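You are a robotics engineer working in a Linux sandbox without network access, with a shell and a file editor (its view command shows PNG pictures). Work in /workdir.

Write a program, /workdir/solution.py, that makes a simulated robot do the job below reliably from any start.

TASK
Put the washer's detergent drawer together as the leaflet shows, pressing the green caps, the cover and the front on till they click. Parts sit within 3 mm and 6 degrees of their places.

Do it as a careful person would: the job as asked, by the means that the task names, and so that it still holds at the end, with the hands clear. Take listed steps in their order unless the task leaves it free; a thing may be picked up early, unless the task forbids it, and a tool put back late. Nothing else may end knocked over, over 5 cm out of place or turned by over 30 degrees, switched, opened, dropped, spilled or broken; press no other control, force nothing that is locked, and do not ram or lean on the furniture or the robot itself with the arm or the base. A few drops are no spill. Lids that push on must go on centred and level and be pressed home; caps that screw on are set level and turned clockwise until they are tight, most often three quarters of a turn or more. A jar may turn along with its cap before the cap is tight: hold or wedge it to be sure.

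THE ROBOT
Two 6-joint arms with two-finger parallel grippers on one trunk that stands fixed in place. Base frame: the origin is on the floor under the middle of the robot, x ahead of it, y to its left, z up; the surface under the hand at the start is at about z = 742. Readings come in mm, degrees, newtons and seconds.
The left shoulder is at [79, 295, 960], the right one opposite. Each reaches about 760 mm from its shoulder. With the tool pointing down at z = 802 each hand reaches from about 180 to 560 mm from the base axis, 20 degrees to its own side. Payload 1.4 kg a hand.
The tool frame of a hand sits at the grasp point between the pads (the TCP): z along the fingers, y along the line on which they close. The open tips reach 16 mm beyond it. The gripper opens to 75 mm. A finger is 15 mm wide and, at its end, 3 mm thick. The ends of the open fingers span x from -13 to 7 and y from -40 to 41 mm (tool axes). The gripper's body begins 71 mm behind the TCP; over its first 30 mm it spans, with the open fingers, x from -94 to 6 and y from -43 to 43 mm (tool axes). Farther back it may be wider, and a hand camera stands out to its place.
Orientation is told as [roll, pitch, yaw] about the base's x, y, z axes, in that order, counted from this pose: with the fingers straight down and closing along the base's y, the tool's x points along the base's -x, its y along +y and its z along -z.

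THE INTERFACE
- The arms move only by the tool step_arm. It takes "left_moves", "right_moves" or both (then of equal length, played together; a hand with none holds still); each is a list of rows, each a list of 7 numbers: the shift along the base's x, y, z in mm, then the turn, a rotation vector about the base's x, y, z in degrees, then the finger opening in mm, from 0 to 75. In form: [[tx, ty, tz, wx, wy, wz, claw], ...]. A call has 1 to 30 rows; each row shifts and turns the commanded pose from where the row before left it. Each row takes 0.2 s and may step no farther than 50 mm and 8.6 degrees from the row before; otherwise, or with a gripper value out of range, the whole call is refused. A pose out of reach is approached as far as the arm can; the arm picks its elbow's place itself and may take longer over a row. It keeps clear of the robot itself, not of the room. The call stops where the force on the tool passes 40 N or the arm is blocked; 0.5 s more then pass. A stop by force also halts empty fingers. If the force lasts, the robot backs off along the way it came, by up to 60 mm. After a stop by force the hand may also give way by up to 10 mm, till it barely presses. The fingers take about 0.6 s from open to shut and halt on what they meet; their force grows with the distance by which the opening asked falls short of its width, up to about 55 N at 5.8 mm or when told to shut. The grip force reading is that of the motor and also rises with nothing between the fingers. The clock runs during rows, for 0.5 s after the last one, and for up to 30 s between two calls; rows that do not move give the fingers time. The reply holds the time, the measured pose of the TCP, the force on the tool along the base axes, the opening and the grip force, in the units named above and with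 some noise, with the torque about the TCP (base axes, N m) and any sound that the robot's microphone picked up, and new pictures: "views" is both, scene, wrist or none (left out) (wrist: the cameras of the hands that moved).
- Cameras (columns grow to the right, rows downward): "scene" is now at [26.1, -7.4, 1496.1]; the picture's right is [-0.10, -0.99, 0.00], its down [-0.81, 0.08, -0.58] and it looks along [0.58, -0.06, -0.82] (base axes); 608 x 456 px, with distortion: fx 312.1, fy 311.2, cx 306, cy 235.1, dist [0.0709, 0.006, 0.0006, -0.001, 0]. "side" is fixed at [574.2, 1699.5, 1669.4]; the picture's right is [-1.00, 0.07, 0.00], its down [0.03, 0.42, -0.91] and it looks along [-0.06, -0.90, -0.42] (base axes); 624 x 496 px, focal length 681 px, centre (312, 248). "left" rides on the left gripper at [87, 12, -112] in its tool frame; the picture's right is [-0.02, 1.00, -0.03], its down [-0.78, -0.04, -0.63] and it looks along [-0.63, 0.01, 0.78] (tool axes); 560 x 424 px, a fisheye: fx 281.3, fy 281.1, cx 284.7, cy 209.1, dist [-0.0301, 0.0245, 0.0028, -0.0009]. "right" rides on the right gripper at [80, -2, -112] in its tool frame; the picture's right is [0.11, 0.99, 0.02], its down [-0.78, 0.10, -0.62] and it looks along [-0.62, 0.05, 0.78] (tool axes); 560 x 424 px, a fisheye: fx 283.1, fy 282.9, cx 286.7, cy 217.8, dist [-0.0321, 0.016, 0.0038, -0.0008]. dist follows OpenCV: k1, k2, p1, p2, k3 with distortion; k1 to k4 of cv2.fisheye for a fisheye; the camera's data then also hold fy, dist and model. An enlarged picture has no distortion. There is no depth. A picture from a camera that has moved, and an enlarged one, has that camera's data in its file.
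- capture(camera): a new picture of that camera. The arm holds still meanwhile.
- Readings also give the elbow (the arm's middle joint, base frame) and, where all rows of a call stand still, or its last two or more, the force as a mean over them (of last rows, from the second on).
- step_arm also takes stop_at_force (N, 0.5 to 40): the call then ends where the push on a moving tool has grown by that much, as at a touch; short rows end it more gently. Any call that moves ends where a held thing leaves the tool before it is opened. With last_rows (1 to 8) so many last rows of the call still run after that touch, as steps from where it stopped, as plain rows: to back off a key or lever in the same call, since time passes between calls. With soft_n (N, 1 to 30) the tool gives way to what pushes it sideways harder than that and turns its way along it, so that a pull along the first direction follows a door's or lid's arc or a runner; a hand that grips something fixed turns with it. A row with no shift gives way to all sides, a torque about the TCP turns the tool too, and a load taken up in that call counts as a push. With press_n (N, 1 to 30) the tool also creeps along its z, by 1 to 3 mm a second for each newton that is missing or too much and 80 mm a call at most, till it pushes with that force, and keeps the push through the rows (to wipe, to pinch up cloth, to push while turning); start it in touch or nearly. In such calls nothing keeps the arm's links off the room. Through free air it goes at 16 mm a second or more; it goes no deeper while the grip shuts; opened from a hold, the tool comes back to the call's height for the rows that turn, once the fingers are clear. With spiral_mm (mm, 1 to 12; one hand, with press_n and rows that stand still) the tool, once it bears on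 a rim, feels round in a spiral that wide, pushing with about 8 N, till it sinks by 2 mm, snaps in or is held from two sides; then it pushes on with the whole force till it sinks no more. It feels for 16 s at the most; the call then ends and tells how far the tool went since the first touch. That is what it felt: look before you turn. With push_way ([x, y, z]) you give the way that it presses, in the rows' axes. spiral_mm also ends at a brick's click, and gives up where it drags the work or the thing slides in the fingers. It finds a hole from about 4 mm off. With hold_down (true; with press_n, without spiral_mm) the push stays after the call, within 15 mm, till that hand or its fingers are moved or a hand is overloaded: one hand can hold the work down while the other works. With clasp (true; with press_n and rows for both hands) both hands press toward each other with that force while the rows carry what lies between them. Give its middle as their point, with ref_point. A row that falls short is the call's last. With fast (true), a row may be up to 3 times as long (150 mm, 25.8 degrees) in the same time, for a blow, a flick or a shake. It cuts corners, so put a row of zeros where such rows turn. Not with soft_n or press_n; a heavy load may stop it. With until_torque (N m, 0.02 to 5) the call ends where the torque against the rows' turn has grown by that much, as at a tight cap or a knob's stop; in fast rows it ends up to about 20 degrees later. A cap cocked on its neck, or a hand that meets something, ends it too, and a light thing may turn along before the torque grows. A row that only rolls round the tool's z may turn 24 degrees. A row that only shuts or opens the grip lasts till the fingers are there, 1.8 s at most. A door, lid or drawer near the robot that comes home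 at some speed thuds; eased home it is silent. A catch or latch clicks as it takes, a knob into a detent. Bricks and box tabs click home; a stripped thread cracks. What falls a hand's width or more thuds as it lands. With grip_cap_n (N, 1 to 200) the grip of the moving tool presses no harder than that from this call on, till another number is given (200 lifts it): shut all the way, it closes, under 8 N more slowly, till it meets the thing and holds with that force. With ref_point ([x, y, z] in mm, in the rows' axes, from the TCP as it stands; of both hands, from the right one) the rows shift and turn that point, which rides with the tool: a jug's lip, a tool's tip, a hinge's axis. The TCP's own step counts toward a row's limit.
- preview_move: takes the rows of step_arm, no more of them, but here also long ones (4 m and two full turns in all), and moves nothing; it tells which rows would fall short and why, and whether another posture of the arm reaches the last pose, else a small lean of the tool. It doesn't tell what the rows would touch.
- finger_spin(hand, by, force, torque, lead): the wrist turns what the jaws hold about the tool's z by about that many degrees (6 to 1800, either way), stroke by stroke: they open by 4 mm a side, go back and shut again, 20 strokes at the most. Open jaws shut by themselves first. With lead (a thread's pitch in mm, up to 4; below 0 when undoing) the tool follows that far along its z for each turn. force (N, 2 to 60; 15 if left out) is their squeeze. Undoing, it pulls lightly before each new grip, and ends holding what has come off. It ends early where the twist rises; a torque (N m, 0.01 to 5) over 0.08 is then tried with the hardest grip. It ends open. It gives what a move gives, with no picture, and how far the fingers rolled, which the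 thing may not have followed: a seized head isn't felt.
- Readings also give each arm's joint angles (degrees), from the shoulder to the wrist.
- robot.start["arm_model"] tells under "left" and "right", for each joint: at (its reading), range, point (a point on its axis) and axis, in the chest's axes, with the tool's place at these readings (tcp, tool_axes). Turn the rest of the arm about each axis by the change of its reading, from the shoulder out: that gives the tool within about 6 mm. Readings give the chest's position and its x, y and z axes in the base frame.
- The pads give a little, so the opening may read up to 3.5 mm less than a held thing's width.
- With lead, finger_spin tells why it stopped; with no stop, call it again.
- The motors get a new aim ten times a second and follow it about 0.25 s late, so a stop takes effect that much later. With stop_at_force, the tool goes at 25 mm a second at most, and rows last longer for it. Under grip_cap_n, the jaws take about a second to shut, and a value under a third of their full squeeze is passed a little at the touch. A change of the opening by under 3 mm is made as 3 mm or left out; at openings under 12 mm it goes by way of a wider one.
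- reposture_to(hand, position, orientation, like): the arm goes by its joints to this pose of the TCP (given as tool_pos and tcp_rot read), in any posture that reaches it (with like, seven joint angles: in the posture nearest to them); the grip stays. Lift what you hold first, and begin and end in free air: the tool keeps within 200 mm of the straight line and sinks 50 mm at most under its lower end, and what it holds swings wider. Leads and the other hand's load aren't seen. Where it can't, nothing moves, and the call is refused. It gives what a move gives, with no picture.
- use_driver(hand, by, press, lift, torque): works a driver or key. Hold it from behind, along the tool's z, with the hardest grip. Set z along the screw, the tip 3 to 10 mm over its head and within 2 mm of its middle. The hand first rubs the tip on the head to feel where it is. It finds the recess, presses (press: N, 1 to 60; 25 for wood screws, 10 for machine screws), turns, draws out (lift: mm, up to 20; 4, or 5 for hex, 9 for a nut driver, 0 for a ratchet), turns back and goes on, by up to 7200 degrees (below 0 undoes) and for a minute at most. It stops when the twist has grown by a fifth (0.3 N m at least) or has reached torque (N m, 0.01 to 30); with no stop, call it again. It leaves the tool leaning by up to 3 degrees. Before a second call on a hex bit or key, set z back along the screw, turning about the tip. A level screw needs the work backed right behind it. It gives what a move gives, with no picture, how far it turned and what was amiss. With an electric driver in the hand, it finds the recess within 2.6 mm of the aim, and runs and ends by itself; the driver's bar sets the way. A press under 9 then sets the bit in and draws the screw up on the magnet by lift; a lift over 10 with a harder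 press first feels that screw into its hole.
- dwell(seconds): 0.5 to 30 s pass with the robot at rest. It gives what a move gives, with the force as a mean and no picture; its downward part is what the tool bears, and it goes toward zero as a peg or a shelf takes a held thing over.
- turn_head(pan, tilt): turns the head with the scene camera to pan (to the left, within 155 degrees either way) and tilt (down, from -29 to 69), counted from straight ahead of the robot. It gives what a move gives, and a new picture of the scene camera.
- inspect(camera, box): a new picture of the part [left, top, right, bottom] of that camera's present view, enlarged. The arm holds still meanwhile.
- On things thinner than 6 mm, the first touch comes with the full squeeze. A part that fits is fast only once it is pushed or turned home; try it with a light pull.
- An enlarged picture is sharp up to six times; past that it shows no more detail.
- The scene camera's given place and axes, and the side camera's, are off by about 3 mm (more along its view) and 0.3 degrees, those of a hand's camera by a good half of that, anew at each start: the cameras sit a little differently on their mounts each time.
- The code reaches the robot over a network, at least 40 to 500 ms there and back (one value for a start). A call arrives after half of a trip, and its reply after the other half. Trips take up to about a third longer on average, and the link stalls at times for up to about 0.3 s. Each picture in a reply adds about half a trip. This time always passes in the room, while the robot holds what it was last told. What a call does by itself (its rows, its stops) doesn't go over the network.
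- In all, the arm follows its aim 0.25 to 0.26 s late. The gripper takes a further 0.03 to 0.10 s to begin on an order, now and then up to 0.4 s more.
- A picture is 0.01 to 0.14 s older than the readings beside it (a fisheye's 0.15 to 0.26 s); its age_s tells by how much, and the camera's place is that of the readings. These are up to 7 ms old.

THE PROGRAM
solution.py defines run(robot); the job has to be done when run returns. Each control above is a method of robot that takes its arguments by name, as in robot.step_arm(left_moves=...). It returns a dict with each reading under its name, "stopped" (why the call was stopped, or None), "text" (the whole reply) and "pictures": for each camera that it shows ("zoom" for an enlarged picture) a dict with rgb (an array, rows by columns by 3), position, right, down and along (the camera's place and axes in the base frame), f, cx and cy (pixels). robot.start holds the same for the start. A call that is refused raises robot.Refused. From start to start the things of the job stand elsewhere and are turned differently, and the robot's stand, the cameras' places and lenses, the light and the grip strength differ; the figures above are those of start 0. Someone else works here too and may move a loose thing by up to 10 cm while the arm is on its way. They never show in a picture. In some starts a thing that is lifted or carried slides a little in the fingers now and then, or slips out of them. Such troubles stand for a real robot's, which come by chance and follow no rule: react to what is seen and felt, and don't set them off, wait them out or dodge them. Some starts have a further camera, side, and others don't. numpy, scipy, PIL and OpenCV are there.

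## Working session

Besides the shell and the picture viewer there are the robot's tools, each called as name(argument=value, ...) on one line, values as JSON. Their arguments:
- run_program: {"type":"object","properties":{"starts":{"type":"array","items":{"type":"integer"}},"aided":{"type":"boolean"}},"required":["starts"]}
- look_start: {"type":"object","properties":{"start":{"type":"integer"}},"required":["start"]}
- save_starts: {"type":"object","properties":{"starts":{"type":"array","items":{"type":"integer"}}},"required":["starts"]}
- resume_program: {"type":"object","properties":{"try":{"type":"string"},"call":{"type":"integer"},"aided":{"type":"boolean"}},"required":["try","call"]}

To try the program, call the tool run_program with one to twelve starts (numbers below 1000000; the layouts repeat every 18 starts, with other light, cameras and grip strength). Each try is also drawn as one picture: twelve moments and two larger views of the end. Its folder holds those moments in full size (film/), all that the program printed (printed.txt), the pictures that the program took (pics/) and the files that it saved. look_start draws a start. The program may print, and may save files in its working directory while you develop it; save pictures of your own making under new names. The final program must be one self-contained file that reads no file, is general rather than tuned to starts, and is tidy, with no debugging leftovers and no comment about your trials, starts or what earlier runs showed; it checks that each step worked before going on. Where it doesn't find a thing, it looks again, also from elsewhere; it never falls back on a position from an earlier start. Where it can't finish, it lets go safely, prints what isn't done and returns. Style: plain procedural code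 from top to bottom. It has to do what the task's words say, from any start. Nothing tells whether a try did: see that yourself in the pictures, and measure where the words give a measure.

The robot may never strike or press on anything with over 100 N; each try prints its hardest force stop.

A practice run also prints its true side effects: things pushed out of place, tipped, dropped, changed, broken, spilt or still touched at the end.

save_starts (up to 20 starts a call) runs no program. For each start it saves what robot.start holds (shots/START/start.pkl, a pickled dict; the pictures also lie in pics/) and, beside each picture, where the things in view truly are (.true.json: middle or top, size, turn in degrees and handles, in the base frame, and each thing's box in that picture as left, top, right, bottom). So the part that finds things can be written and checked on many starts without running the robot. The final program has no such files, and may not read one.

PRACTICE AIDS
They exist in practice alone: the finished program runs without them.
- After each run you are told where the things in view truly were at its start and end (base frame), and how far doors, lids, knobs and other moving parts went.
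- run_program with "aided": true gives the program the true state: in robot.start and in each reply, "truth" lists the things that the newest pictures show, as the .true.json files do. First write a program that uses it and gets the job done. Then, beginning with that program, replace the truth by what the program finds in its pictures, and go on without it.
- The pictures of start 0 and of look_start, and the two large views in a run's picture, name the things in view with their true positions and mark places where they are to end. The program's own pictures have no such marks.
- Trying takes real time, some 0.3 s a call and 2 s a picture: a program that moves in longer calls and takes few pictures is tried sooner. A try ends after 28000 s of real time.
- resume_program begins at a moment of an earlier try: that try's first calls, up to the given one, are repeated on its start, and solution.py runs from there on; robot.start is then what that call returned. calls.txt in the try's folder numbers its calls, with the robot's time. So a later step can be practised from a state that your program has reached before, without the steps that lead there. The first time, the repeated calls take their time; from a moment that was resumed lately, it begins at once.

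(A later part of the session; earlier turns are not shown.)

```bash
cd /workdir && ls && wc -l src/*.py && cat src/a_geo.py src/b_models.py
```

```text
dev
ev.sh
lg.sh
mk.sh
mont.py
odd.sh
pics
runs
seats.sh
shots
solution.py
src
src_018
src_020
src_022
start0
th.sh
   77 src/a_geo.py
  190 src/b_models.py
  226 src/c_vision.py
  281 src/d_arm.py
  282 src/e_look.py
  170 src/f_plan.py
  293 src/g_job.py
 1519 total
"""Put the washer's detergent drawer together.

Every part has a small solid model whose edges are fitted to enlarged pictures.
The shell is first set where both arms reach it. Then, in the leaflet's order, one
hand brings each part while the other hand's camera watches from the side.
Lengths are in mm, angles in degrees, and poses are 4 x 4 matrices.
"""
from functools import lru_cache
from itertools import product
from types import SimpleNamespace

import cv2
import numpy as np
from scipy.spatial import ConvexHull, cKDTree
from scipy.spatial.transform import Rotation

HANDS = ("left", "right")
OTHER = {"left": "right", "right": "left"}
DOWN = np.diag([-1.0, 1.0, -1.0])
S = SimpleNamespace()  # all that is known during one run


class Setback(Exception):
    """A step did not work out and has to be tried anew."""


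# ---------------------------------------------------------------- poses

def rot(vector):
    return cv2.Rodrigues(np.radians(np.asarray(vector, float)))[0]


def pose(position=(0, 0, 0), axes=np.eye(3)):
    T = np.eye(4)
    T[:3, :3], T[:3, 3] = axes, position
    return T


def turned(yaw, position=(0, 0, 0)):
    return pose(position, rot([0, 0, yaw]))


def inv(T):
    return pose(-T[:3, :3].T @ T[:3, 3], T[:3, :3].T)


def apply(T, points):
    return np.asarray(points, float) @ T[:3, :3].T + T[:3, 3]


def diff(A, B):
    """The shift and the rotation vector that take pose B to pose A."""
    turn = Rotation.from_matrix(A[:3, :3] @ B[:3, :3].T).as_rotvec(degrees=True)
    return np.r_[A[:3, 3] - B[:3, 3], turn]


def nudge(T, change):
    return pose(T[:3, 3] + change[:3], rot(change[3:6]) @ T[:3, :3])


def raised(T, height):
    return pose((0, 0, height)) @ T


def size(vector):
    return float(np.linalg.norm(vector))


def unit(vectors):
    return vectors / (np.linalg.norm(vectors, axis=-1, keepdims=True) + 1e-12)


def spread(shift, turn):
    """A pose's covariance from its standard deviations (one or three each)."""
    return np.diag(np.r_[np.ones(3) * shift, np.ones(3) * turn] ** 2)


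# ---------------------------------------------------------------- shapes
# A shape is a list of convex solids, each given by its corners. A part's origin is the
# middle of its foot; when it is in its place, its y axis points to the drawer's back.
# A hole is drawn as a very thin solid on its face.

def box(xs, ys, zs):
    return np.array(list(product(xs, ys, zs)), float)


def bevelled(xs, ys, zs, bevel):
    x, y, z = [(min(v) + bevel, max(v) - bevel) for v in (xs, ys, zs)]
    return np.vstack([box(xs, y, z), box(x, ys, z), box(x, y, zs)])


def plate(half_outline, ys):
    return np.vstack([box((-x, x), ys, [z]) for x, z in half_outline])


def lathe(x, y, profile, sides=24):
    a = np.arange(sides) * 2 * np.pi / sides
    return np.vstack([np.c_[x + r * np.cos(a), y + r * np.sin(a), 0 * a + z] for r, z in profile])


def tube(half_x, half_y, radius, section, steps):
    """A wall of the given cross-section round a rectangle with rounded corners."""
    cuts = []
    for k, (sx, sy) in enumerate(((1, 1), (-1, 1), (-1, -1), (1, -1))):
        for a in np.pi / 2 * (k + np.arange(steps + (half_x > radius)) / steps):
            cuts.append([(sx * (half_x - radius) + (radius + out) * np.cos(a),
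                          sy * (half_y - radius) + (radius + out) * np.sin(a), z) for out, z in section])
    # Each piece reaches a hair into the next, so that their joint is one of its own edges.
    return [np.vstack([a, b, b + 0.1 * unit(c - b)]) for a, b, c in zip(*(np.roll(cuts, -k, 0) for k in range(3)))]


def shell_shape():
    solids = [box((-57, 57), (-88, 91), (0, 3)), plate([(64, 0), (64, 46), (61.7, 50)], (-91, -88)),
              box((-57, 57), (88, 91), (0, 34)), box((-57, 57), (30, 33), (0, 34)),
              box((4, 7), (30, 91), (0, 34)), lathe(0, -60, [(3.85, 2), (3.85, 22.6), (3.05, 24.1)])]
    for s in (-1, 1):
        solids += [box((54 * s, 57 * s), (-88, 28), (0, 50)), box((54 * s, 57 * s), (28, 91), (0, 34))]
        for k in (-1, 1):
            solids.append(np.vstack([box((49 * s, 54 * s), (1.9 * k - 30, 5 * k - 30), (2, 43)),
                                     box((49 * s, 54 * s), (3.9 * k - 30, 5 * k - 30), [47])]))
    return solids


def cup_shape(half_x):
    section = [(-1.1, 0), (-0.2, 1.3), (0, 45.6), (-0.4, 46), (-1.5, 46), (-1.9, 45.6), (-2.1, 0)]
    return tube(half_x, 27.1, 4, section, 3) + [box((1.8 - half_x, half_x - 1.8), (-25.3, 25.3), (1, 2)),
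                                                lathe(0, 10, [(3.8, 1), (3.8, 38.1), (3.2, 40.1)])]


def cap_shape():
    return [lathe(0, 0, [(7.3, 0), (7.4, 0.8), (7.4, 53.6), (6.6, 55.6)], 32)]


def sieve_shape():
    return tube(23.1, 23.1, 23.1, [(0, 0), (0, 11.8), (-2.8, 11.8), (-2.8, 0)], 10) + [
        lathe(0, 0, [(22, 0), (22, 2)]), lathe(0, 0, [(7.55, 1), (7.55, 57.8), (6.65, 60)], 32)]


def gate_shape():
    return [plate([(51, 0), (53.5, 3), (53.5, 43.9)], (-1.5, 1.5)), plate([(20, 43.9), (16, 61.9)], (-1.5, 1.5))]


def cover_shape():
    solids = [box((-57, 57), (-30.6, 30.6), (0, 10.6)), bevelled((0.8, 5.2), (-17.7, 17.7), (8, 26.6), 0.6)]
    for x in (-25, 30.5):
        solids += [lathe(x, 10, [(8.75, 10.6), (8.75, 10.65)]), box((x - 14.7, x + 14.7), (-21.8, -8.2), (10.6, 10.65))]
    return solids


def front_shape():
    solids = [bevelled((-71, 71), (-2.8, 5.1), (0, 66), 1.3), bevelled((-29.5, 29.5), (-11.7, -1), (37.5, 46.5), 1.3),
              box((-70.4, 70.4), (4, 12.1), (49.5, 53.5))]
    for s in (-1, 1):
        solids += [box((64.5 * s, 70.4 * s), (4, 9.5), (0, 50)),
                   np.vstack([box((58.3 * s, 70.4 * s), (9.4, 12.1), (4, 50)), box((58.3 * s, 70.4 * s), (10.7, 12.1), [0])])]
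    return solids


def hand_shape(opening):
    """Fingers, gripper body, wrist and camera, in the tool frame."""
    sections = [(14.3, -5.3, 5.5, 0, 2.4), (8, -11.2, 5.7, 0, 3.5), (0, -18.8, 5.9, 0.15, 4.7), (-15, -31.7, 6.3, 0.95, 7.4),
                (-30, -44.6, 6.3, 1.8, 14.3), (-45, -58, 6.3, 2.5, 21.4), (-62, -94, 6.3, 3, 35), (-78, -94, 6.3, 3, 35)]
    solids = [box((-94, 6), (-44, 44), (-101, -71)), lathe(-44, 0, [(33, -101), (40, -230)], 8),
              box((70, 100), (-18, 22), (-130, -100)), box((-20, 75), (-4, 10), (-123, -111))]
    for s in (-1, 1):
        cuts = [box((x0, x1), (s * (opening / 2 + y0), s * (opening / 2 + y1)), [z]) for z, x0, x1, y0, y1 in sections]
        solids += [np.vstack(pair) for pair in zip(cuts, cuts[1:])]
    return solids


def distance_to(model, points):
    """How far each point lies outside the model (below zero: inside)."""
    heights = (some @ model.planes[:, :3].T + model.planes[:, 3] for some in np.array_split(points, len(points) // 1000 + 1))
    return np.concatenate([np.maximum.reduceat(each, model.first, axis=1).min(1) for each in heights])


def build(solids, step=2.0):
    """A model: the solids' face planes, and points along their outer edges.

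    A row of its edges holds a point, the edge's direction, the normals of the two faces,
    a weight, and -1 at a hole or else 1."""
    planes, first, rows = [], [], []
    for corners in solids:
        hull = ConvexHull(corners)
        first.append(sum(map(len, planes)))
        planes.append(np.unique(hull.equations.round(6), axis=0))
        solid = 1 if np.ptp(corners[:, 2]) > 0.1 else -1
        for (face, k), neighbour in np.ndenumerate(hull.neighbors):
            n1, n2 = hull.equations[[face, neighbour], :3]
            if neighbour > face and n1 @ n2 < 0.9999:
                a, b = corners[np.delete(hull.simplices[face], k)]
                count = max(1, round(size(b - a) / step))
                rest = np.r_[unit(b - a), n1, n2, min(1, size(b - a) / step), solid]
                rows.append(np.c_[a + np.outer(np.arange(count) + 0.5, b - a) / count, np.tile(rest, (count, 1))])
    edges = np.vstack(rows)
    model = SimpleNamespace(planes=np.vstack(planes), first=np.array(first), corners=np.vstack(solids), dark=False)
    points, n1, n2 = edges[:, :3], edges[:, 6:9], edges[:, 9:12]
    cosine = np.sum(n1 * n2, 1, keepdims=True)
    probes = [0.02 * unit(a - cosine * b) - 0.001 * b for a, b in ((n1, n2), (n2, n1))]
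    model.edges = edges[np.all([distance_to(model, points + s * p) > 0 for p in probes for s in (1, -1)], 0)]
    cloud = np.vstack([model.corners, points])
    model.cloud = cloud[np.unique(np.round(cloud / 7), axis=0, return_index=True)[1]]
    model.bounds = np.array([model.corners.min(0), model.corners.max(0)])
    return model


@lru_cache(None)
def hand_model(opening, with_camera=True):
    solids = hand_shape(opening)
    model = build(solids if with_camera else solids[:2] + solids[4:])
    model.edges, model.dark = model.edges[model.edges[:, 2] > -22], True
    return model


# ---------------------------------------------------------------- parts

def part(shape, hue, holds, turns=(0,), twins=(), on="shell", seat=None, entry=0, clicks=False):
    """What is known of a part beforehand.

    hue: the range of its colour (None: white or grey).
    holds: for each way to grip it the middle of the pads, the axis on which they close,
        its width there, and how far the fingers may slant sideways.
    turns: the turns about z that leave it alike; twins: those that leave it nearly so.
    on, seat: what it goes on, and where; entry: how far above the seat it first meets that.
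    clicks: it has to be pressed home."""
    return SimpleNamespace(shape=shape, model=build(shape), hue=hue, holds=holds, turns=turns, twins=twins,
                           on=on, seat=seat, entry=entry, clicks=clicks)


def cup(half_x, hue, seat_x):
    return part(cup_shape(half_x), hue, twins=(90, 180, 270), seat=(seat_x, 60.5, 3.7), entry=30,
                holds=[((0, 0, 40), 1, 54.2, 0), ((0, 0, 38), 0, 2 * half_x, 0)])


def cap(on):
    return part(cap_shape(), (75, 175), turns=ROUND, on=on, seat=(0, 10, 7.2), entry=33, clicks=True,
                holds=[((0, 0, 46), 1, 15, 0)])


ROUND = tuple(range(0, 360, 15))
PARTS = {  # in the leaflet's order
    "shell": part(shell_shape(), None, twins=(180,),
                  holds=[((55.5, 0, 32), 0, 3, 0), ((-55.5, 0, 32), 0, 3, 0), ((-24, 31.5, 20), 1, 3, 0)]),
    "softener cup": cup(28.6, (170, 255), -25),
    "bleach cup": cup(23.1, (25, 85), 30.5),
    "first cap": cap("softener cup"),
    "second cap": cap("bleach cup"),
    "cover": part(cover_shape(), None, twins=(180,), seat=(0, 60.5, 42.9), entry=15, clicks=True,
                  holds=[((3, 0, 19.5), 0, 4.6, 0)]),
    "sieve": part(sieve_shape(), (-30, 26), turns=ROUND, seat=(0, -60, 4.2), entry=20,
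                  holds=[((0, 0, 49), 1, 15, 0)]),
    "gate": part(gate_shape(), (130, 215), turns=(0, 180), seat=(0, -30, 4.1), entry=45,
                 holds=[((0, 0, 47), 1, 3, 34)]),
    "front": part(front_shape(), None, twins=(180,), seat=(0, -97.1, 1.1), entry=49.2, clicks=True,
                  holds=[((0, 1.1, 59), 1, 8, 34)]),
}
STEPS = list(PARTS)[1:]


def shell_with(names):
    """One model of the shell and of these parts in their places."""
    def place(name):
        return 0 if name == "shell" else np.add(PARTS[name].seat, place(PARTS[name].on))

    return build([solid + place(name) for name in ("shell", *names) for solid in PARTS[name].shape])
```

```bash
cd /workdir && cat src/c_vision.py src/d_arm.py
```

```text
# ---------------------------------------------------------------- fitting a model to a picture
# A body is (model, its pose in the camera's frame, scale). A change of a body has seven
# numbers: shift, rotation vector, and growth in percent.

def camera_pose(picture):
    u, _, v = np.linalg.svd(np.array([picture["right"], picture["down"], picture["along"]], float).T)
    return pose(picture["position"], u @ v)


def pixels(picture, points):
    """Where points of the camera's frame appear in its picture."""
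    points = np.atleast_2d(points)
    x, y = points[:, :2].T / np.maximum(points[:, 2], 1e-3)
    k = picture.get("dist")
    if picture.get("model") == "fisheye":
        r = np.hypot(x, y) + 1e-12
        t = np.arctan(r)
        gain = t * np.polyval([k[3], k[2], k[1], k[0], 1], t * t) / r
        x, y = x * gain, y * gain
    elif k is not None:
        r = x * x + y * y
        gain = np.polyval([k[4], k[1], k[0], 1], r) + 2 * k[2] * y + 2 * k[3] * x
        x, y = x * gain + k[3] * r, y * gain + k[2] * r
    return np.stack([picture["f"] * x + picture["cx"], picture.get("fy", picture["f"]) * y + picture["cy"]], 1)


def in_frame(picture, points):
    uv = pixels(picture, points)
    return (points[:, 2] > 10) & np.all((uv > 3) & (uv < np.array(picture["rgb"].shape[1::-1]) - 4), 1)


def features(picture):
    """Brightness and two colour differences, on a roughly logarithmic scale."""
    if "features" not in picture:
        light = np.log(cv2.GaussianBlur(np.asarray(picture["rgb"], np.float32), (0, 0), 0.7) + 60)
        picture["features"] = light @ np.float32([[1 / 3, 1, 0.5], [1 / 3, -1, 0.5], [1 / 3, 0, -1]])
    return picture["features"]


def hidden(body, points):
    """Which points of the camera's frame the body hides."""
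    model, M, scale = body
    back = inv(M)
    at_point = (apply(back, points) / scale @ model.planes[:, :3].T + model.planes[:, 3]).astype(np.float32)
    fall = at_point - (model.planes[:, :3] @ back[:3, 3] / scale + model.planes[:, 3]).astype(np.float32)
    fall[np.abs(fall) < 1e-6] = 1e-6
    crossing = at_point / fall
    enters = np.maximum.reduceat(np.where(fall > 0, crossing, 0), model.first, axis=1)
    leaves = np.minimum.reduceat(np.where(fall < 0, crossing, 1), model.first, axis=1)
    return (np.minimum(leaves, 1) - np.maximum(enters, 0)).max(1) * np.linalg.norm(points, axis=1) > 0.02


def visible_edges(picture, body, others=(), most=900):
    """The body's edges that show in the picture, their points, and which of them are outlines."""
    model, M, scale = body
    edges = model.edges
    sight = inv(M)[:3, 3] / scale - edges[:, :3]
    n1, n2 = edges[:, 6:9], edges[:, 9:12]
    faces1, faces2 = np.sum(sight * n1, 1) > 0, np.sum(sight * n2, 1) > 0
    outline = faces1 != faces2
    points = apply(M, edges[:, :3] * scale)
    keep = np.flatnonzero(in_frame(picture, points) & (outline | faces1 & (np.sum(n1 * n2, 1) < 0.65) & (not model.dark)))
    keep = keep[::len(keep) // most + 1]
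    for blocker in (body, *others):
        keep = keep[~hidden(blocker, points[keep])]
    return edges[keep], points[keep], outline[keep]


def project_edges(picture, points, directions):
    """Edge points in the picture, their normals there, and how a shift moves them along these."""
    uv = pixels(picture, points)
    slope = np.stack([(pixels(picture, points + axis * 0.01) - uv) * 100 for axis in np.eye(3)], 2)
    normal = unit(np.einsum("nij,nj->ni", slope, directions))[:, ::-1] * [-1, 1]
    return uv, normal, np.einsum("ni,nij->nj", normal, slope)


def scan_edges(picture, body, others, reach):
    """Seek steps of colour across each visible edge, up to reach pixels to either side."""
    edges, points, outline = visible_edges(picture, body, others, 900 if reach < 8 else 450)
    if len(edges) < 12:
        return None
    M = body[1]
    uv, normal, gain = project_edges(picture, points, edges[:, 3:6] @ M[:3, :3].T)
    offsets = np.arange(-reach - 1, reach + 1.01, 0.5)
    line = uv[:, None] - 0.5 + normal[:, None] * offsets[:, None]
    along = (normal[:, ::-1] * [1, -1])[:, None]
    colour = np.mean([cv2.remap(features(picture), (line + k * along).astype(np.float32), None, cv2.INTER_CUBIC,
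                                borderMode=cv2.BORDER_REPLICATE) for k in (-1.5, 0, 1.5)], 0)
    steps = colour[:, 2:] - colour[:, :-2]
    height = np.linalg.norm(steps, axis=2)
    a, b, c = height[:, :-2], height[:, 1:-1], height[:, 2:]
    peak = (b > a) & (b >= c)
    # Of two faces that meet, the one that looks more upward is the brighter.
    between = (edges[:, 6:9] - edges[:, 9:12]) @ M[:3, :3].T
    upward = between @ picture["eye"][2, :3]
    brighter = np.sign(np.sum(between * gain, 1) * upward) * (np.abs(upward) > 0.3) * ~outline * edges[:, 13]
    peak &= steps[:, 1:-1, 0] * brighter[:, None] >= 0
    # Edges that run in a rare direction count more, or a long part could slide along itself.
    usual = normal.T * edges[:, 12] @ normal / edges[:, 12].sum() + 0.02 * np.eye(2)
    weight = edges[:, 12] * (0.3 + 0.35 * np.sum(normal @ np.linalg.inv(usual) * normal, 1))
    lever = points - M[:3, 3]
    return SimpleNamespace(J=np.c_[gain, np.radians(np.cross(lever, gain)), np.sum(gain * lever, 1) / 100],
                           offset=offsets[2:-2] + 0.25 * peak * (a - c) / np.minimum(a - 2 * b + c, -1e-9),
                           strength=peak * b * b / (b * b + 0.025 ** 2) * weight[:, None],
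                           total=weight.sum(), per_mm=np.median(np.linalg.norm(gain, axis=1)))


def match(scan, change, width):
    """Pair each edge with its nearest step: the normal equations and the share of edges found."""
    width = width * np.hypot(1.0, 0.25 * scan.per_mm)
    likely = scan.strength * np.exp(-0.5 * ((scan.offset - (scan.J @ change)[:, None]) / width) ** 2)
    best = np.arange(len(likely)), likely.argmax(1)
    weighted = scan.J.T * likely[best] / (1.5 + (0.4 * scan.per_mm) ** 2)
    return weighted @ scan.J, weighted @ scan.offset[best], likely[best].sum() / scan.total


def sway(scan, doubt):
    """By how many pixels the edges may be off."""
    return np.sqrt(np.mean(np.sum(scan.J @ doubt * scan.J, 1)))


def best_change(scan, doubt):
    """Search by annealed sampling for the change that lays the most edges on steps of colour."""
    J, strength = scan.J.astype(np.float32), scan.strength.astype(np.float32)
    count, length = strength.shape
    firmness, stiffness = np.linalg.inv(doubt), scan.J.T @ scan.J / count
    changes = S.rng.multivariate_normal(np.zeros(7), doubt, 3000, method="cholesky")
    changes[0] = 0
    for blur in np.geomspace(max(sway(scan, doubt) / 4, 1), 0.7, 9):
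        score = np.minimum(cv2.GaussianBlur(strength, (int(blur * 6) * 2 + 1, 1), blur * 2) * blur * 5,
                           cv2.dilate(strength, np.ones((1, int(blur * 4) * 2 + 1))))
        score[:, [0, -1]] = 0
        cells = np.clip((changes.astype(np.float32) @ J.T * 2 + length / 2).astype(np.int32), 0, length - 1)
        merit = score.ravel()[cells + np.arange(count) * length].mean(1) - 0.002 * np.sum(changes @ firmness * changes, 1)
        best = changes[np.argsort(-merit)[:40]]
        scatter = np.linalg.inv(4 * stiffness / blur ** 2 + 4 * firmness)
        changes = np.vstack([best, np.repeat(best, 25, 0)
                             + S.rng.multivariate_normal(np.zeros(7), scatter, 1000, method="cholesky")])
    return best[0]


def fit(picture, body, doubt, others=(), tries=1):
    """Fit a body whose change has the covariance doubt. Gives (share of edges found, body)."""
    model, guess, scale = body
    firmness = np.linalg.inv(doubt)

    def changed(change):
        return model, nudge(guess, change), scale + change[6] / 100

    best = 0.0, body
    first = scan_edges(picture, body, others, 1)
    for attempt in range(tries if first else 0):
        total = S.rng.multivariate_normal(np.zeros(7), doubt, method="cholesky") * min(attempt, 1)
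        for share in (1, 0.1, 0, 0):
            scan = scan_edges(picture, changed(total), others, int(min(70, 5 + 2.5 * sway(first, doubt * share))))
            if scan is None:
                break
            if share:
                total = total + best_change(scan, doubt * share)
                continue
            change = np.zeros(7)
            for width in (1.6, 1.3, 1, 1):
                H, g, found = match(scan, change, width)
                change = np.linalg.solve(H + firmness, g - firmness @ total)
            total = total + change
        else:
            best = max(best, (found, changed(total)), key=lambda result: result[0])
        if best[0] > 0.8:
            break
    return best


def coloured(picture, hue):
    """The pixels that may belong to a part of this hue."""
    hsv = cv2.cvtColor(cv2.GaussianBlur(np.asarray(picture["rgb"], np.float32) / 255, (0, 0), 1), cv2.COLOR_RGB2HSV)
    if hue is None:
        return hsv[..., 1] < 0.33
    return ((hsv[..., 0] - hue[0]) % 360 < hue[1] - hue[0]) & (hsv[..., 1] > (0.3 if hue[0] < 60 else 0.14))


def edge_maps(picture, hue):
    """For eight directions: how strong an edge of this hue lies near each second pixel."""
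    gx, gy = (cv2.Sobel(features(picture), cv2.CV_32F, *order) / 8 for order in ((1, 0), (0, 1)))
    steps = np.array([np.sum((gx * np.cos(a) + gy * np.sin(a)) ** 2, 2) for a in np.arange(8) * np.pi / 8], np.float32)
    near = cv2.dilate(coloured(picture, hue).astype(np.uint8), np.ones((3, 3)))
    maps = steps / (steps + 0.035 ** 2) * (steps > 0.85 * steps.max(0)) * near
    return np.array([cv2.GaussianBlur(cv2.dilate(m, np.ones((3, 3))), (0, 0), 0.8)[::2, ::2] for m in maps])


def sweep(picture, name, stances, cells):
    """Slide a part's edges over the picture, in each stance and round each cell (x, y) of the table.

    Gives the best few world poses."""
    model, eye = PARTS[name].model, picture["eye"]
    reach = int(16 * picture["f"] / (eye[2, 3] - S.table)) + 1
    maps = np.pad(edge_maps(picture, PARTS[name].hue), ((0, 0), (reach, reach), (reach, reach)))
    windows = np.lib.stride_tricks.sliding_window_view(maps, (2 * reach + 1,) * 2, (1, 2))
    span = int(max(size(np.ptp(model.bounds, axis=0)), 90) / 32 * reach)
    busy = span * cv2.blur(maps.max(0), (span, span))[reach:-reach, reach:-reach]
    hits = []
    for x, y in cells:
        u, v = (pixels(picture, apply(inv(eye), (x, y, S.table + 25)))[0] / 2).astype(int)
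        if not (0 <= v < busy.shape[0] and 0 <= u < busy.shape[1] and busy[v, u] > 1):
            continue
        for stance in stances:
            T = pose((x, y, 0)) @ stance
            M = inv(eye) @ T
            edges, points, _ = visible_edges(picture, (model, M, S.scale), most=130)
            if len(edges) < 25:
                continue
            uv, normal, _ = project_edges(picture, points, edges[:, 3:6] @ M[:3, :3].T)
            direction = np.round(np.arctan2(normal[:, 1], normal[:, 0]) * 8 / np.pi).astype(int) % 8
            score = windows[direction, (uv[:, 1] / 2).astype(int), (uv[:, 0] / 2).astype(int)].mean(0)
            peaks = score * (score == cv2.dilate(score, np.ones((5, 5))))
            middle = points.mean(0)
            for row, column in zip(*np.unravel_index(np.argsort(-peaks, None)[:2], score.shape)):
                was = eye[:3, :3] @ middle
                now = eye[:3, :3] @ (middle + np.array([column - reach, row - reach, 0]) * 2 * middle[2] / picture["f"])
                hits.append((peaks[row, column], pose(now * was[2] / now[2] - was) @ T))
    chosen = []
    for _, T in sorted(hits, key=lambda hit: -hit[0])[:150]:
        if len(chosen) < 8 and all(size(diff(T, other)) > 14 for other in chosen):
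            chosen.append(T)
    return chosen


# ---------------------------------------------------------------- the arms
# Joint angles here are: swing, shoulder (from upright), elbow (from straight), wrist pitch,
# wrist side tilt and roll. "Motor" poses are as the robot reads them, all others are true poses.

JOINTS_FROM = np.array([-120, -60, 20, -70, -85, -116.5])
JOINTS_TO = np.array([120, 115, 148, 100, 85, 116.5])


def motor_pose(reply, hand):
    turn = Rotation.from_euler("xyz", reply[hand + "_tcp_rot"], degrees=True).as_matrix()
    return pose(reply[hand + "_tool_pos"], turn @ DOWN)


def new_arm(start, hand):
    model = start["arm_model"][hand]
    point, axis = np.array(model["point"]), np.array(model["axis"])
    wrist = point[5] + axis[5] * (axis[5] @ (point[4] - point[5]))
    return SimpleNamespace(base=np.r_[point[0, :2], point[1, 2]] + start["chest position"],
                           offset=size(point[1, :2] - point[0, :2]),
                           links=(size(point[3] - point[1]), size(point[4] - point[3]), size(wrist - point[4])),
                           tool=np.array(model["tool_axes"]) @ (model["tcp"] - wrist),
                           aim=motor_pose(start, hand), read=motor_pose(start, hand),
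                           claw=75, opening=start[hand + "_opening"], holds=None, grasp=0,
                           lag=np.zeros(6), sightings=[], weights=None)


def joint_angles(hand, T):
    """The joint angles for a tool pose; beyond reach, those of the stretched arm."""
    arm = S.arms[hand]
    upper, fore, last = arm.links
    wrist = T[:3, 3] - T[:3, :3] @ arm.tool - arm.base
    swing = np.arctan2(wrist[1], wrist[0])
    R = rot([0, 0, -np.degrees(swing)]) @ T[:3, :3]
    pitch = np.arctan2(R[0, 2], R[2, 2]) % (2 * np.pi)
    out = np.hypot(wrist[0], wrist[1]) - arm.offset - last * np.sin(pitch)
    up = wrist[2] - last * np.cos(pitch)
    elbow = np.arccos(np.clip((out ** 2 + up ** 2 - upper ** 2 - fore ** 2) / (2 * upper * fore), -1, 1))
    shoulder = np.arctan2(out, up) - np.arctan2(fore * np.sin(elbow), upper + fore * np.cos(elbow))
    return np.degrees([swing, shoulder, elbow, pitch - shoulder - elbow,
                       -np.arcsin(np.clip(R[1, 2], -1, 1)), np.arctan2(R[1, 0], R[1, 1])])


def joint_room(q):
    """How far the nearest joint is from the end of its range."""
    return min(np.min((q - JOINTS_FROM) * [1, 1, 1.4, 1, 1, 1]), np.min(JOINTS_TO - q))


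def chain(hand, q):
    """The tool's pose at these joint angles, and how it changes with each of them."""
    arm = S.arms[hand]
    links = [arm.base, (arm.offset, 0, 0), *[(0, 0, length) for length in arm.links], (0, 0, 0)]
    T, axes, points = np.eye(4), [], []
    for link, axis, angle in zip(links, np.eye(3)[[2, 1, 1, 1, 0, 2]], q):
        T = T @ pose(link, rot(axis * angle))
        axes.append(T[:3, :3] @ axis)
        points.append(T[:3, 3])
    T = T @ pose(arm.tool)
    return T, np.r_[np.radians(np.cross(axes, T[:3, 3] - points)).T, np.transpose(axes)]


def reachable(hand, T, margin=0):
    """A motor pose near T that the arm can take: if need be, the tool leans outward."""
    for _ in range(30):
        q = joint_angles(hand, T)
        if q[2] > JOINTS_FROM[2] + 2 * margin and q[3] < JOINTS_TO[3] - margin:
            break
        T = nudge(T, np.r_[0, 0, 0, rot([0, 0, q[0]]) @ (0, -1, 0)])
    return T if joint_room(q) > 0 else chain(hand, np.clip(q, JOINTS_FROM, JOINTS_TO))[0]


def posture(hand, T):
    """What the error of a motor pose depends on: fixed offsets, and sag and play in the joints."""
    q = joint_angles(hand, T)
    J = chain(hand, q)[1]
    fixed = np.hstack([J * [1.2, 1.2, 1.5, 2, 2, 2], np.sqrt(spread(5, 0.4)),
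                       np.kron(np.eye(2), T[:3, :3]) @ np.sqrt(spread(2, 0.7))])
    return SimpleNamespace(q=q, fixed=fixed, sag=J * 0.4, play=J @ J.T * 0.15 ** 2 + spread(0.3, 0.05))


def likeness(a, b):
    return a.fixed @ b.fixed.T + a.sag @ b.sag.T * np.exp(-0.5 * np.sum((a.q - b.q) ** 2) / 60 ** 2)


def learn_error(hand, true, doubt):
    """Note where a hand was seen to be. Its reading's error is learnt as a Gaussian process."""
    arm = S.arms[hand]
    new = posture(hand, arm.read)
    new.error, new.noise = diff(true, arm.read), new.play + doubt
    arm.sightings = [old for old in arm.sightings if size(old.q - new.q) > 4][-40:] + [new]
    arm.weights = np.linalg.inv(np.block([[likeness(a, b) + (a.noise if a is b else 0) for b in arm.sightings]
                                          for a in arm.sightings]))


def reading_error(hand, T):
    """The expected error of a motor pose, and its covariance."""
    arm, here = S.arms[hand], posture(hand, T)
    doubt = likeness(here, here) + here.play
    if not arm.sightings:
        return np.zeros(6), doubt
    shared = np.hstack([likeness(here, old) for old in arm.sightings])
    doubt = doubt - shared @ arm.weights @ shared.T
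    last = arm.sightings[-1]
    shared[:, -6:] += last.noise * np.exp(-0.5 * np.sum((here.q - last.q) ** 2) / 25 ** 2)
    return shared @ arm.weights @ np.concatenate([old.error for old in arm.sightings]), (doubt + doubt.T) / 2


def for_motors(hand, T):
    """The motor pose at which the tool truly is at T."""
    return nudge(T, -reading_error(hand, nudge(T, -reading_error(hand, T)[0]))[0])


def where(name):
    """The world pose of a part, a hand or a camera."""
    if name == "world":
        return np.eye(4)
    parent, relative = S.frames[name]
    return where(parent) @ relative


def attach(name, parent):
    S.frames[name] = parent, inv(where(parent)) @ where(name)


def take_readings(reply):
    for hand, arm in S.arms.items():
        arm.read, arm.opening = motor_pose(reply, hand), reply[hand + "_opening"]
        S.frames[hand] = "world", nudge(arm.read, reading_error(hand, arm.read)[0])
    S.clicks += any(sound in reply["text"] for sound in ("click", "snap"))
    for arm in S.arms.values():
        if arm.holds and (arm.opening < arm.grasp / 2 or "left the" in (reply["stopped"] or "")):
            name, arm.holds = arm.holds, None
            attach(name, "world")
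            S.fallen.add(name)
            raise Setback(f"the {name} slipped out of the fingers")


def line(start, goal, pace):
    """Poses from start to goal, at most pace mm and 8 degrees apart."""
    change = diff(goal, start)
    count = int(max(size(change[:3]) / pace, size(change[3:]) / 8)) + 1
    return [nudge(start, change * (k + 1) / count) for k in range(count)]


def drive(hand, aims, pace=45, still=1, may_stop=False, **options):
    """Send a hand through these motor poses, and let it stand for some rows."""
    arm = S.arms[hand]
    path = [arm.aim]
    for aim in aims:
        path += line(path[-1], reachable(hand, aim), pace)
    path += path[-1:] * still
    for first in range(0, len(path) - 1, 30):
        steps = list(zip(path[first:first + 30], path[first + 1:]))
        reply = S.robot.step_arm(**{hand + "_moves": [[*diff(b, a).tolist(), float(arm.claw)] for a, b in steps]}, **options)
        fell_short = "out of reach" in reply["text"]
        arm.aim = steps[-1][1]
        if reply["stopped"] or fell_short:
            arm.aim = nudge(motor_pose(reply, hand), arm.lag * [1, 1, 0, 1, 1, 1])
        take_readings(reply)
        if fell_short and size(diff(steps[-1][1], arm.read)) > 20 and not may_stop:
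            raise Setback(f"the {hand} hand did not arrive")
        if reply["stopped"] and not may_stop:
            raise Setback(f"the {hand} hand met something")
        if reply["stopped"]:
            break
    return reply


def shift(hand, goal, pace=8, learn=0.0, **options):
    """A short straight move that allows for the arm's lag behind its aim, and may learn that lag."""
    arm = S.arms[hand]
    reply = drive(hand, [nudge(for_motors(hand, goal), arm.lag)], pace, **options)
    arm.lag = arm.lag + np.asarray(learn) * (np.clip(diff(arm.aim, arm.read), -12, 12) - arm.lag)
    return reply


def ease(hand, goal, heights):
    """Come down on the goal in small steps, so that the aim is mended on the way."""
    for height in heights:
        shift(hand, raised(goal, height), learn=0.6)


def swing_path(hand, start, goal):
    """Poses from start to goal along even joint motion that doesn't dip below the straight line."""
    q0, q1 = joint_angles(hand, start), joint_angles(hand, goal)
    count = int(max(np.abs(q1 - q0).max() / 6, size(diff(goal, start)[:3]) / 28)) + 2
    path = []
    for share in (1 - np.cos(np.linspace(0, np.pi, count + 1)[1:-1])) / 2:
        T = chain(hand, q0 + share * (q1 - q0))[0]
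        path.append(raised(T, max(0, start[2, 3] + share * (goal[2, 3] - start[2, 3]) - T[2, 3])))
    return path + [goal]


def load_cloud(hand):
    """Points of a hand and of what it holds, in the tool frame."""
    arm = S.arms[hand]
    clouds = [hand_model(round(arm.opening)).cloud]
    if arm.holds:
        clouds.append(apply(S.frames[arm.holds][1], PARTS[arm.holds].model.cloud * S.scale))
    return np.vstack(clouds)


def arm_cloud(hand, T):
    """World points of a hand at T, of its load and of its forearm."""
    arm, q = S.arms[hand], joint_angles(hand, T)
    elbow = turned(q[0], arm.base) @ pose((arm.offset, 0, 0), rot([0, q[1], 0])) @ pose((0, 0, arm.links[0]), rot([0, q[2], 0]))
    forearm = lathe(0, 0, [(55, z) for z in np.linspace(0, arm.links[1] + 40, 8)], 8)
    return np.vstack([apply(T, load_cloud(hand)[::2]), apply(elbow, forearm)])


def gap_between(points, others):
    return cKDTree(others).query(points)[0].min()


def aloft(hand, T, height):
    """T, raised until the hand and its load are at least this high above the table."""
    return raised(T, max(0, S.table + height - apply(T, load_cloud(hand))[:, 2].min()))


def route(hand, goal, height):
    """Motor poses that rise to this height above the table, swing round the other arm, and come
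    down on the goal. None if the other arm is in the way."""
    arm, other = S.arms[hand], OTHER[hand]
    up, over, down = (reachable(hand, for_motors(hand, T), 3)
                      for T in (aloft(hand, where(hand), height), aloft(hand, goal, height), goal))
    obstacle = cKDTree(arm_cloud(other, S.arms[other].read))

    def gap(T):
        return obstacle.query(arm_cloud(hand, T), distance_upper_bound=90)[0].min()

    def outward(T, angle):
        return reachable(hand, turned(angle * np.sign(arm.base[1]), arm.base) @ pose(-arm.base) @ T)

    for first, last in sorted(product((0, 20, 45), repeat=2), key=sum) if min(gap(over), gap(down)) > 64 else ():
        stops = [up] + [outward(T, angle) for T, angle in ((up, first), (over, last)) if angle] + [over]
        way = [T for a, b in zip(stops, stops[1:]) for T in swing_path(hand, a, b)]
        least = min(70, gap(up) - 3, gap(over) - 3)
        if all(gap(T) > least for T in way):
            return line(arm.aim, up, 12) + way + line(over, down, 12)
    return None


def travel(hand, goal, height=90, give_way=True):
    """Take a hand to a distant goal; if need be, the other hand gives way."""
    arm = S.arms[hand]
    way = route(hand, goal, height)
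    if not way and give_way:
        park(OTHER[hand], False)
        way = route(hand, goal, height)
    if not way:
        raise Setback("the arms are in each other's way")
    drive(hand, way)
    arm.lag = np.clip(diff(arm.aim, arm.read), -4, 4) / 2
    arm.aim = nudge(arm.read, 2 * arm.lag)


def set_claw(hand, opening, **options):
    S.arms[hand].claw = min(75, opening)
    return drive(hand, [], still=4, **options)


def park(hand, give_way=True):
    """Take a hand to its own side, out of the scene camera's view. A load stays over the table."""
    arm = S.arms[hand]
    side = np.sign(arm.base[1])
    rest = (pose(arm.base + [260, 0, -90]) if arm.holds else turned(60 * side, arm.base + [90, 220 * side, -10])) @ pose(axes=DOWN)
    if size(diff(rest, arm.read)) > 30:
        travel(hand, aloft(hand, nudge(rest, reading_error(hand, rest)[0]), 90), 90 if arm.holds else 130, give_way)


def park_both():
    """Park the hands, the higher one first. Arms that hinder each other back apart."""
    for hand in sorted(HANDS, key=lambda hand: -where(hand)[2, 3]) * 3:
        try:
            park(hand, False)
        except Setback:
            mine, theirs = (arm_cloud(each, S.arms[each].read) for each in (hand, OTHER[hand]))
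            gaps, nearest = cKDTree(theirs).query(mine)
            away = unit(np.sum((mine - theirs[nearest]) / gaps[:, None] ** 6, 0))
            drive(hand, [aloft(hand, pose(40 * away) @ S.arms[hand].aim, 90)], 10, may_stop=True)
```

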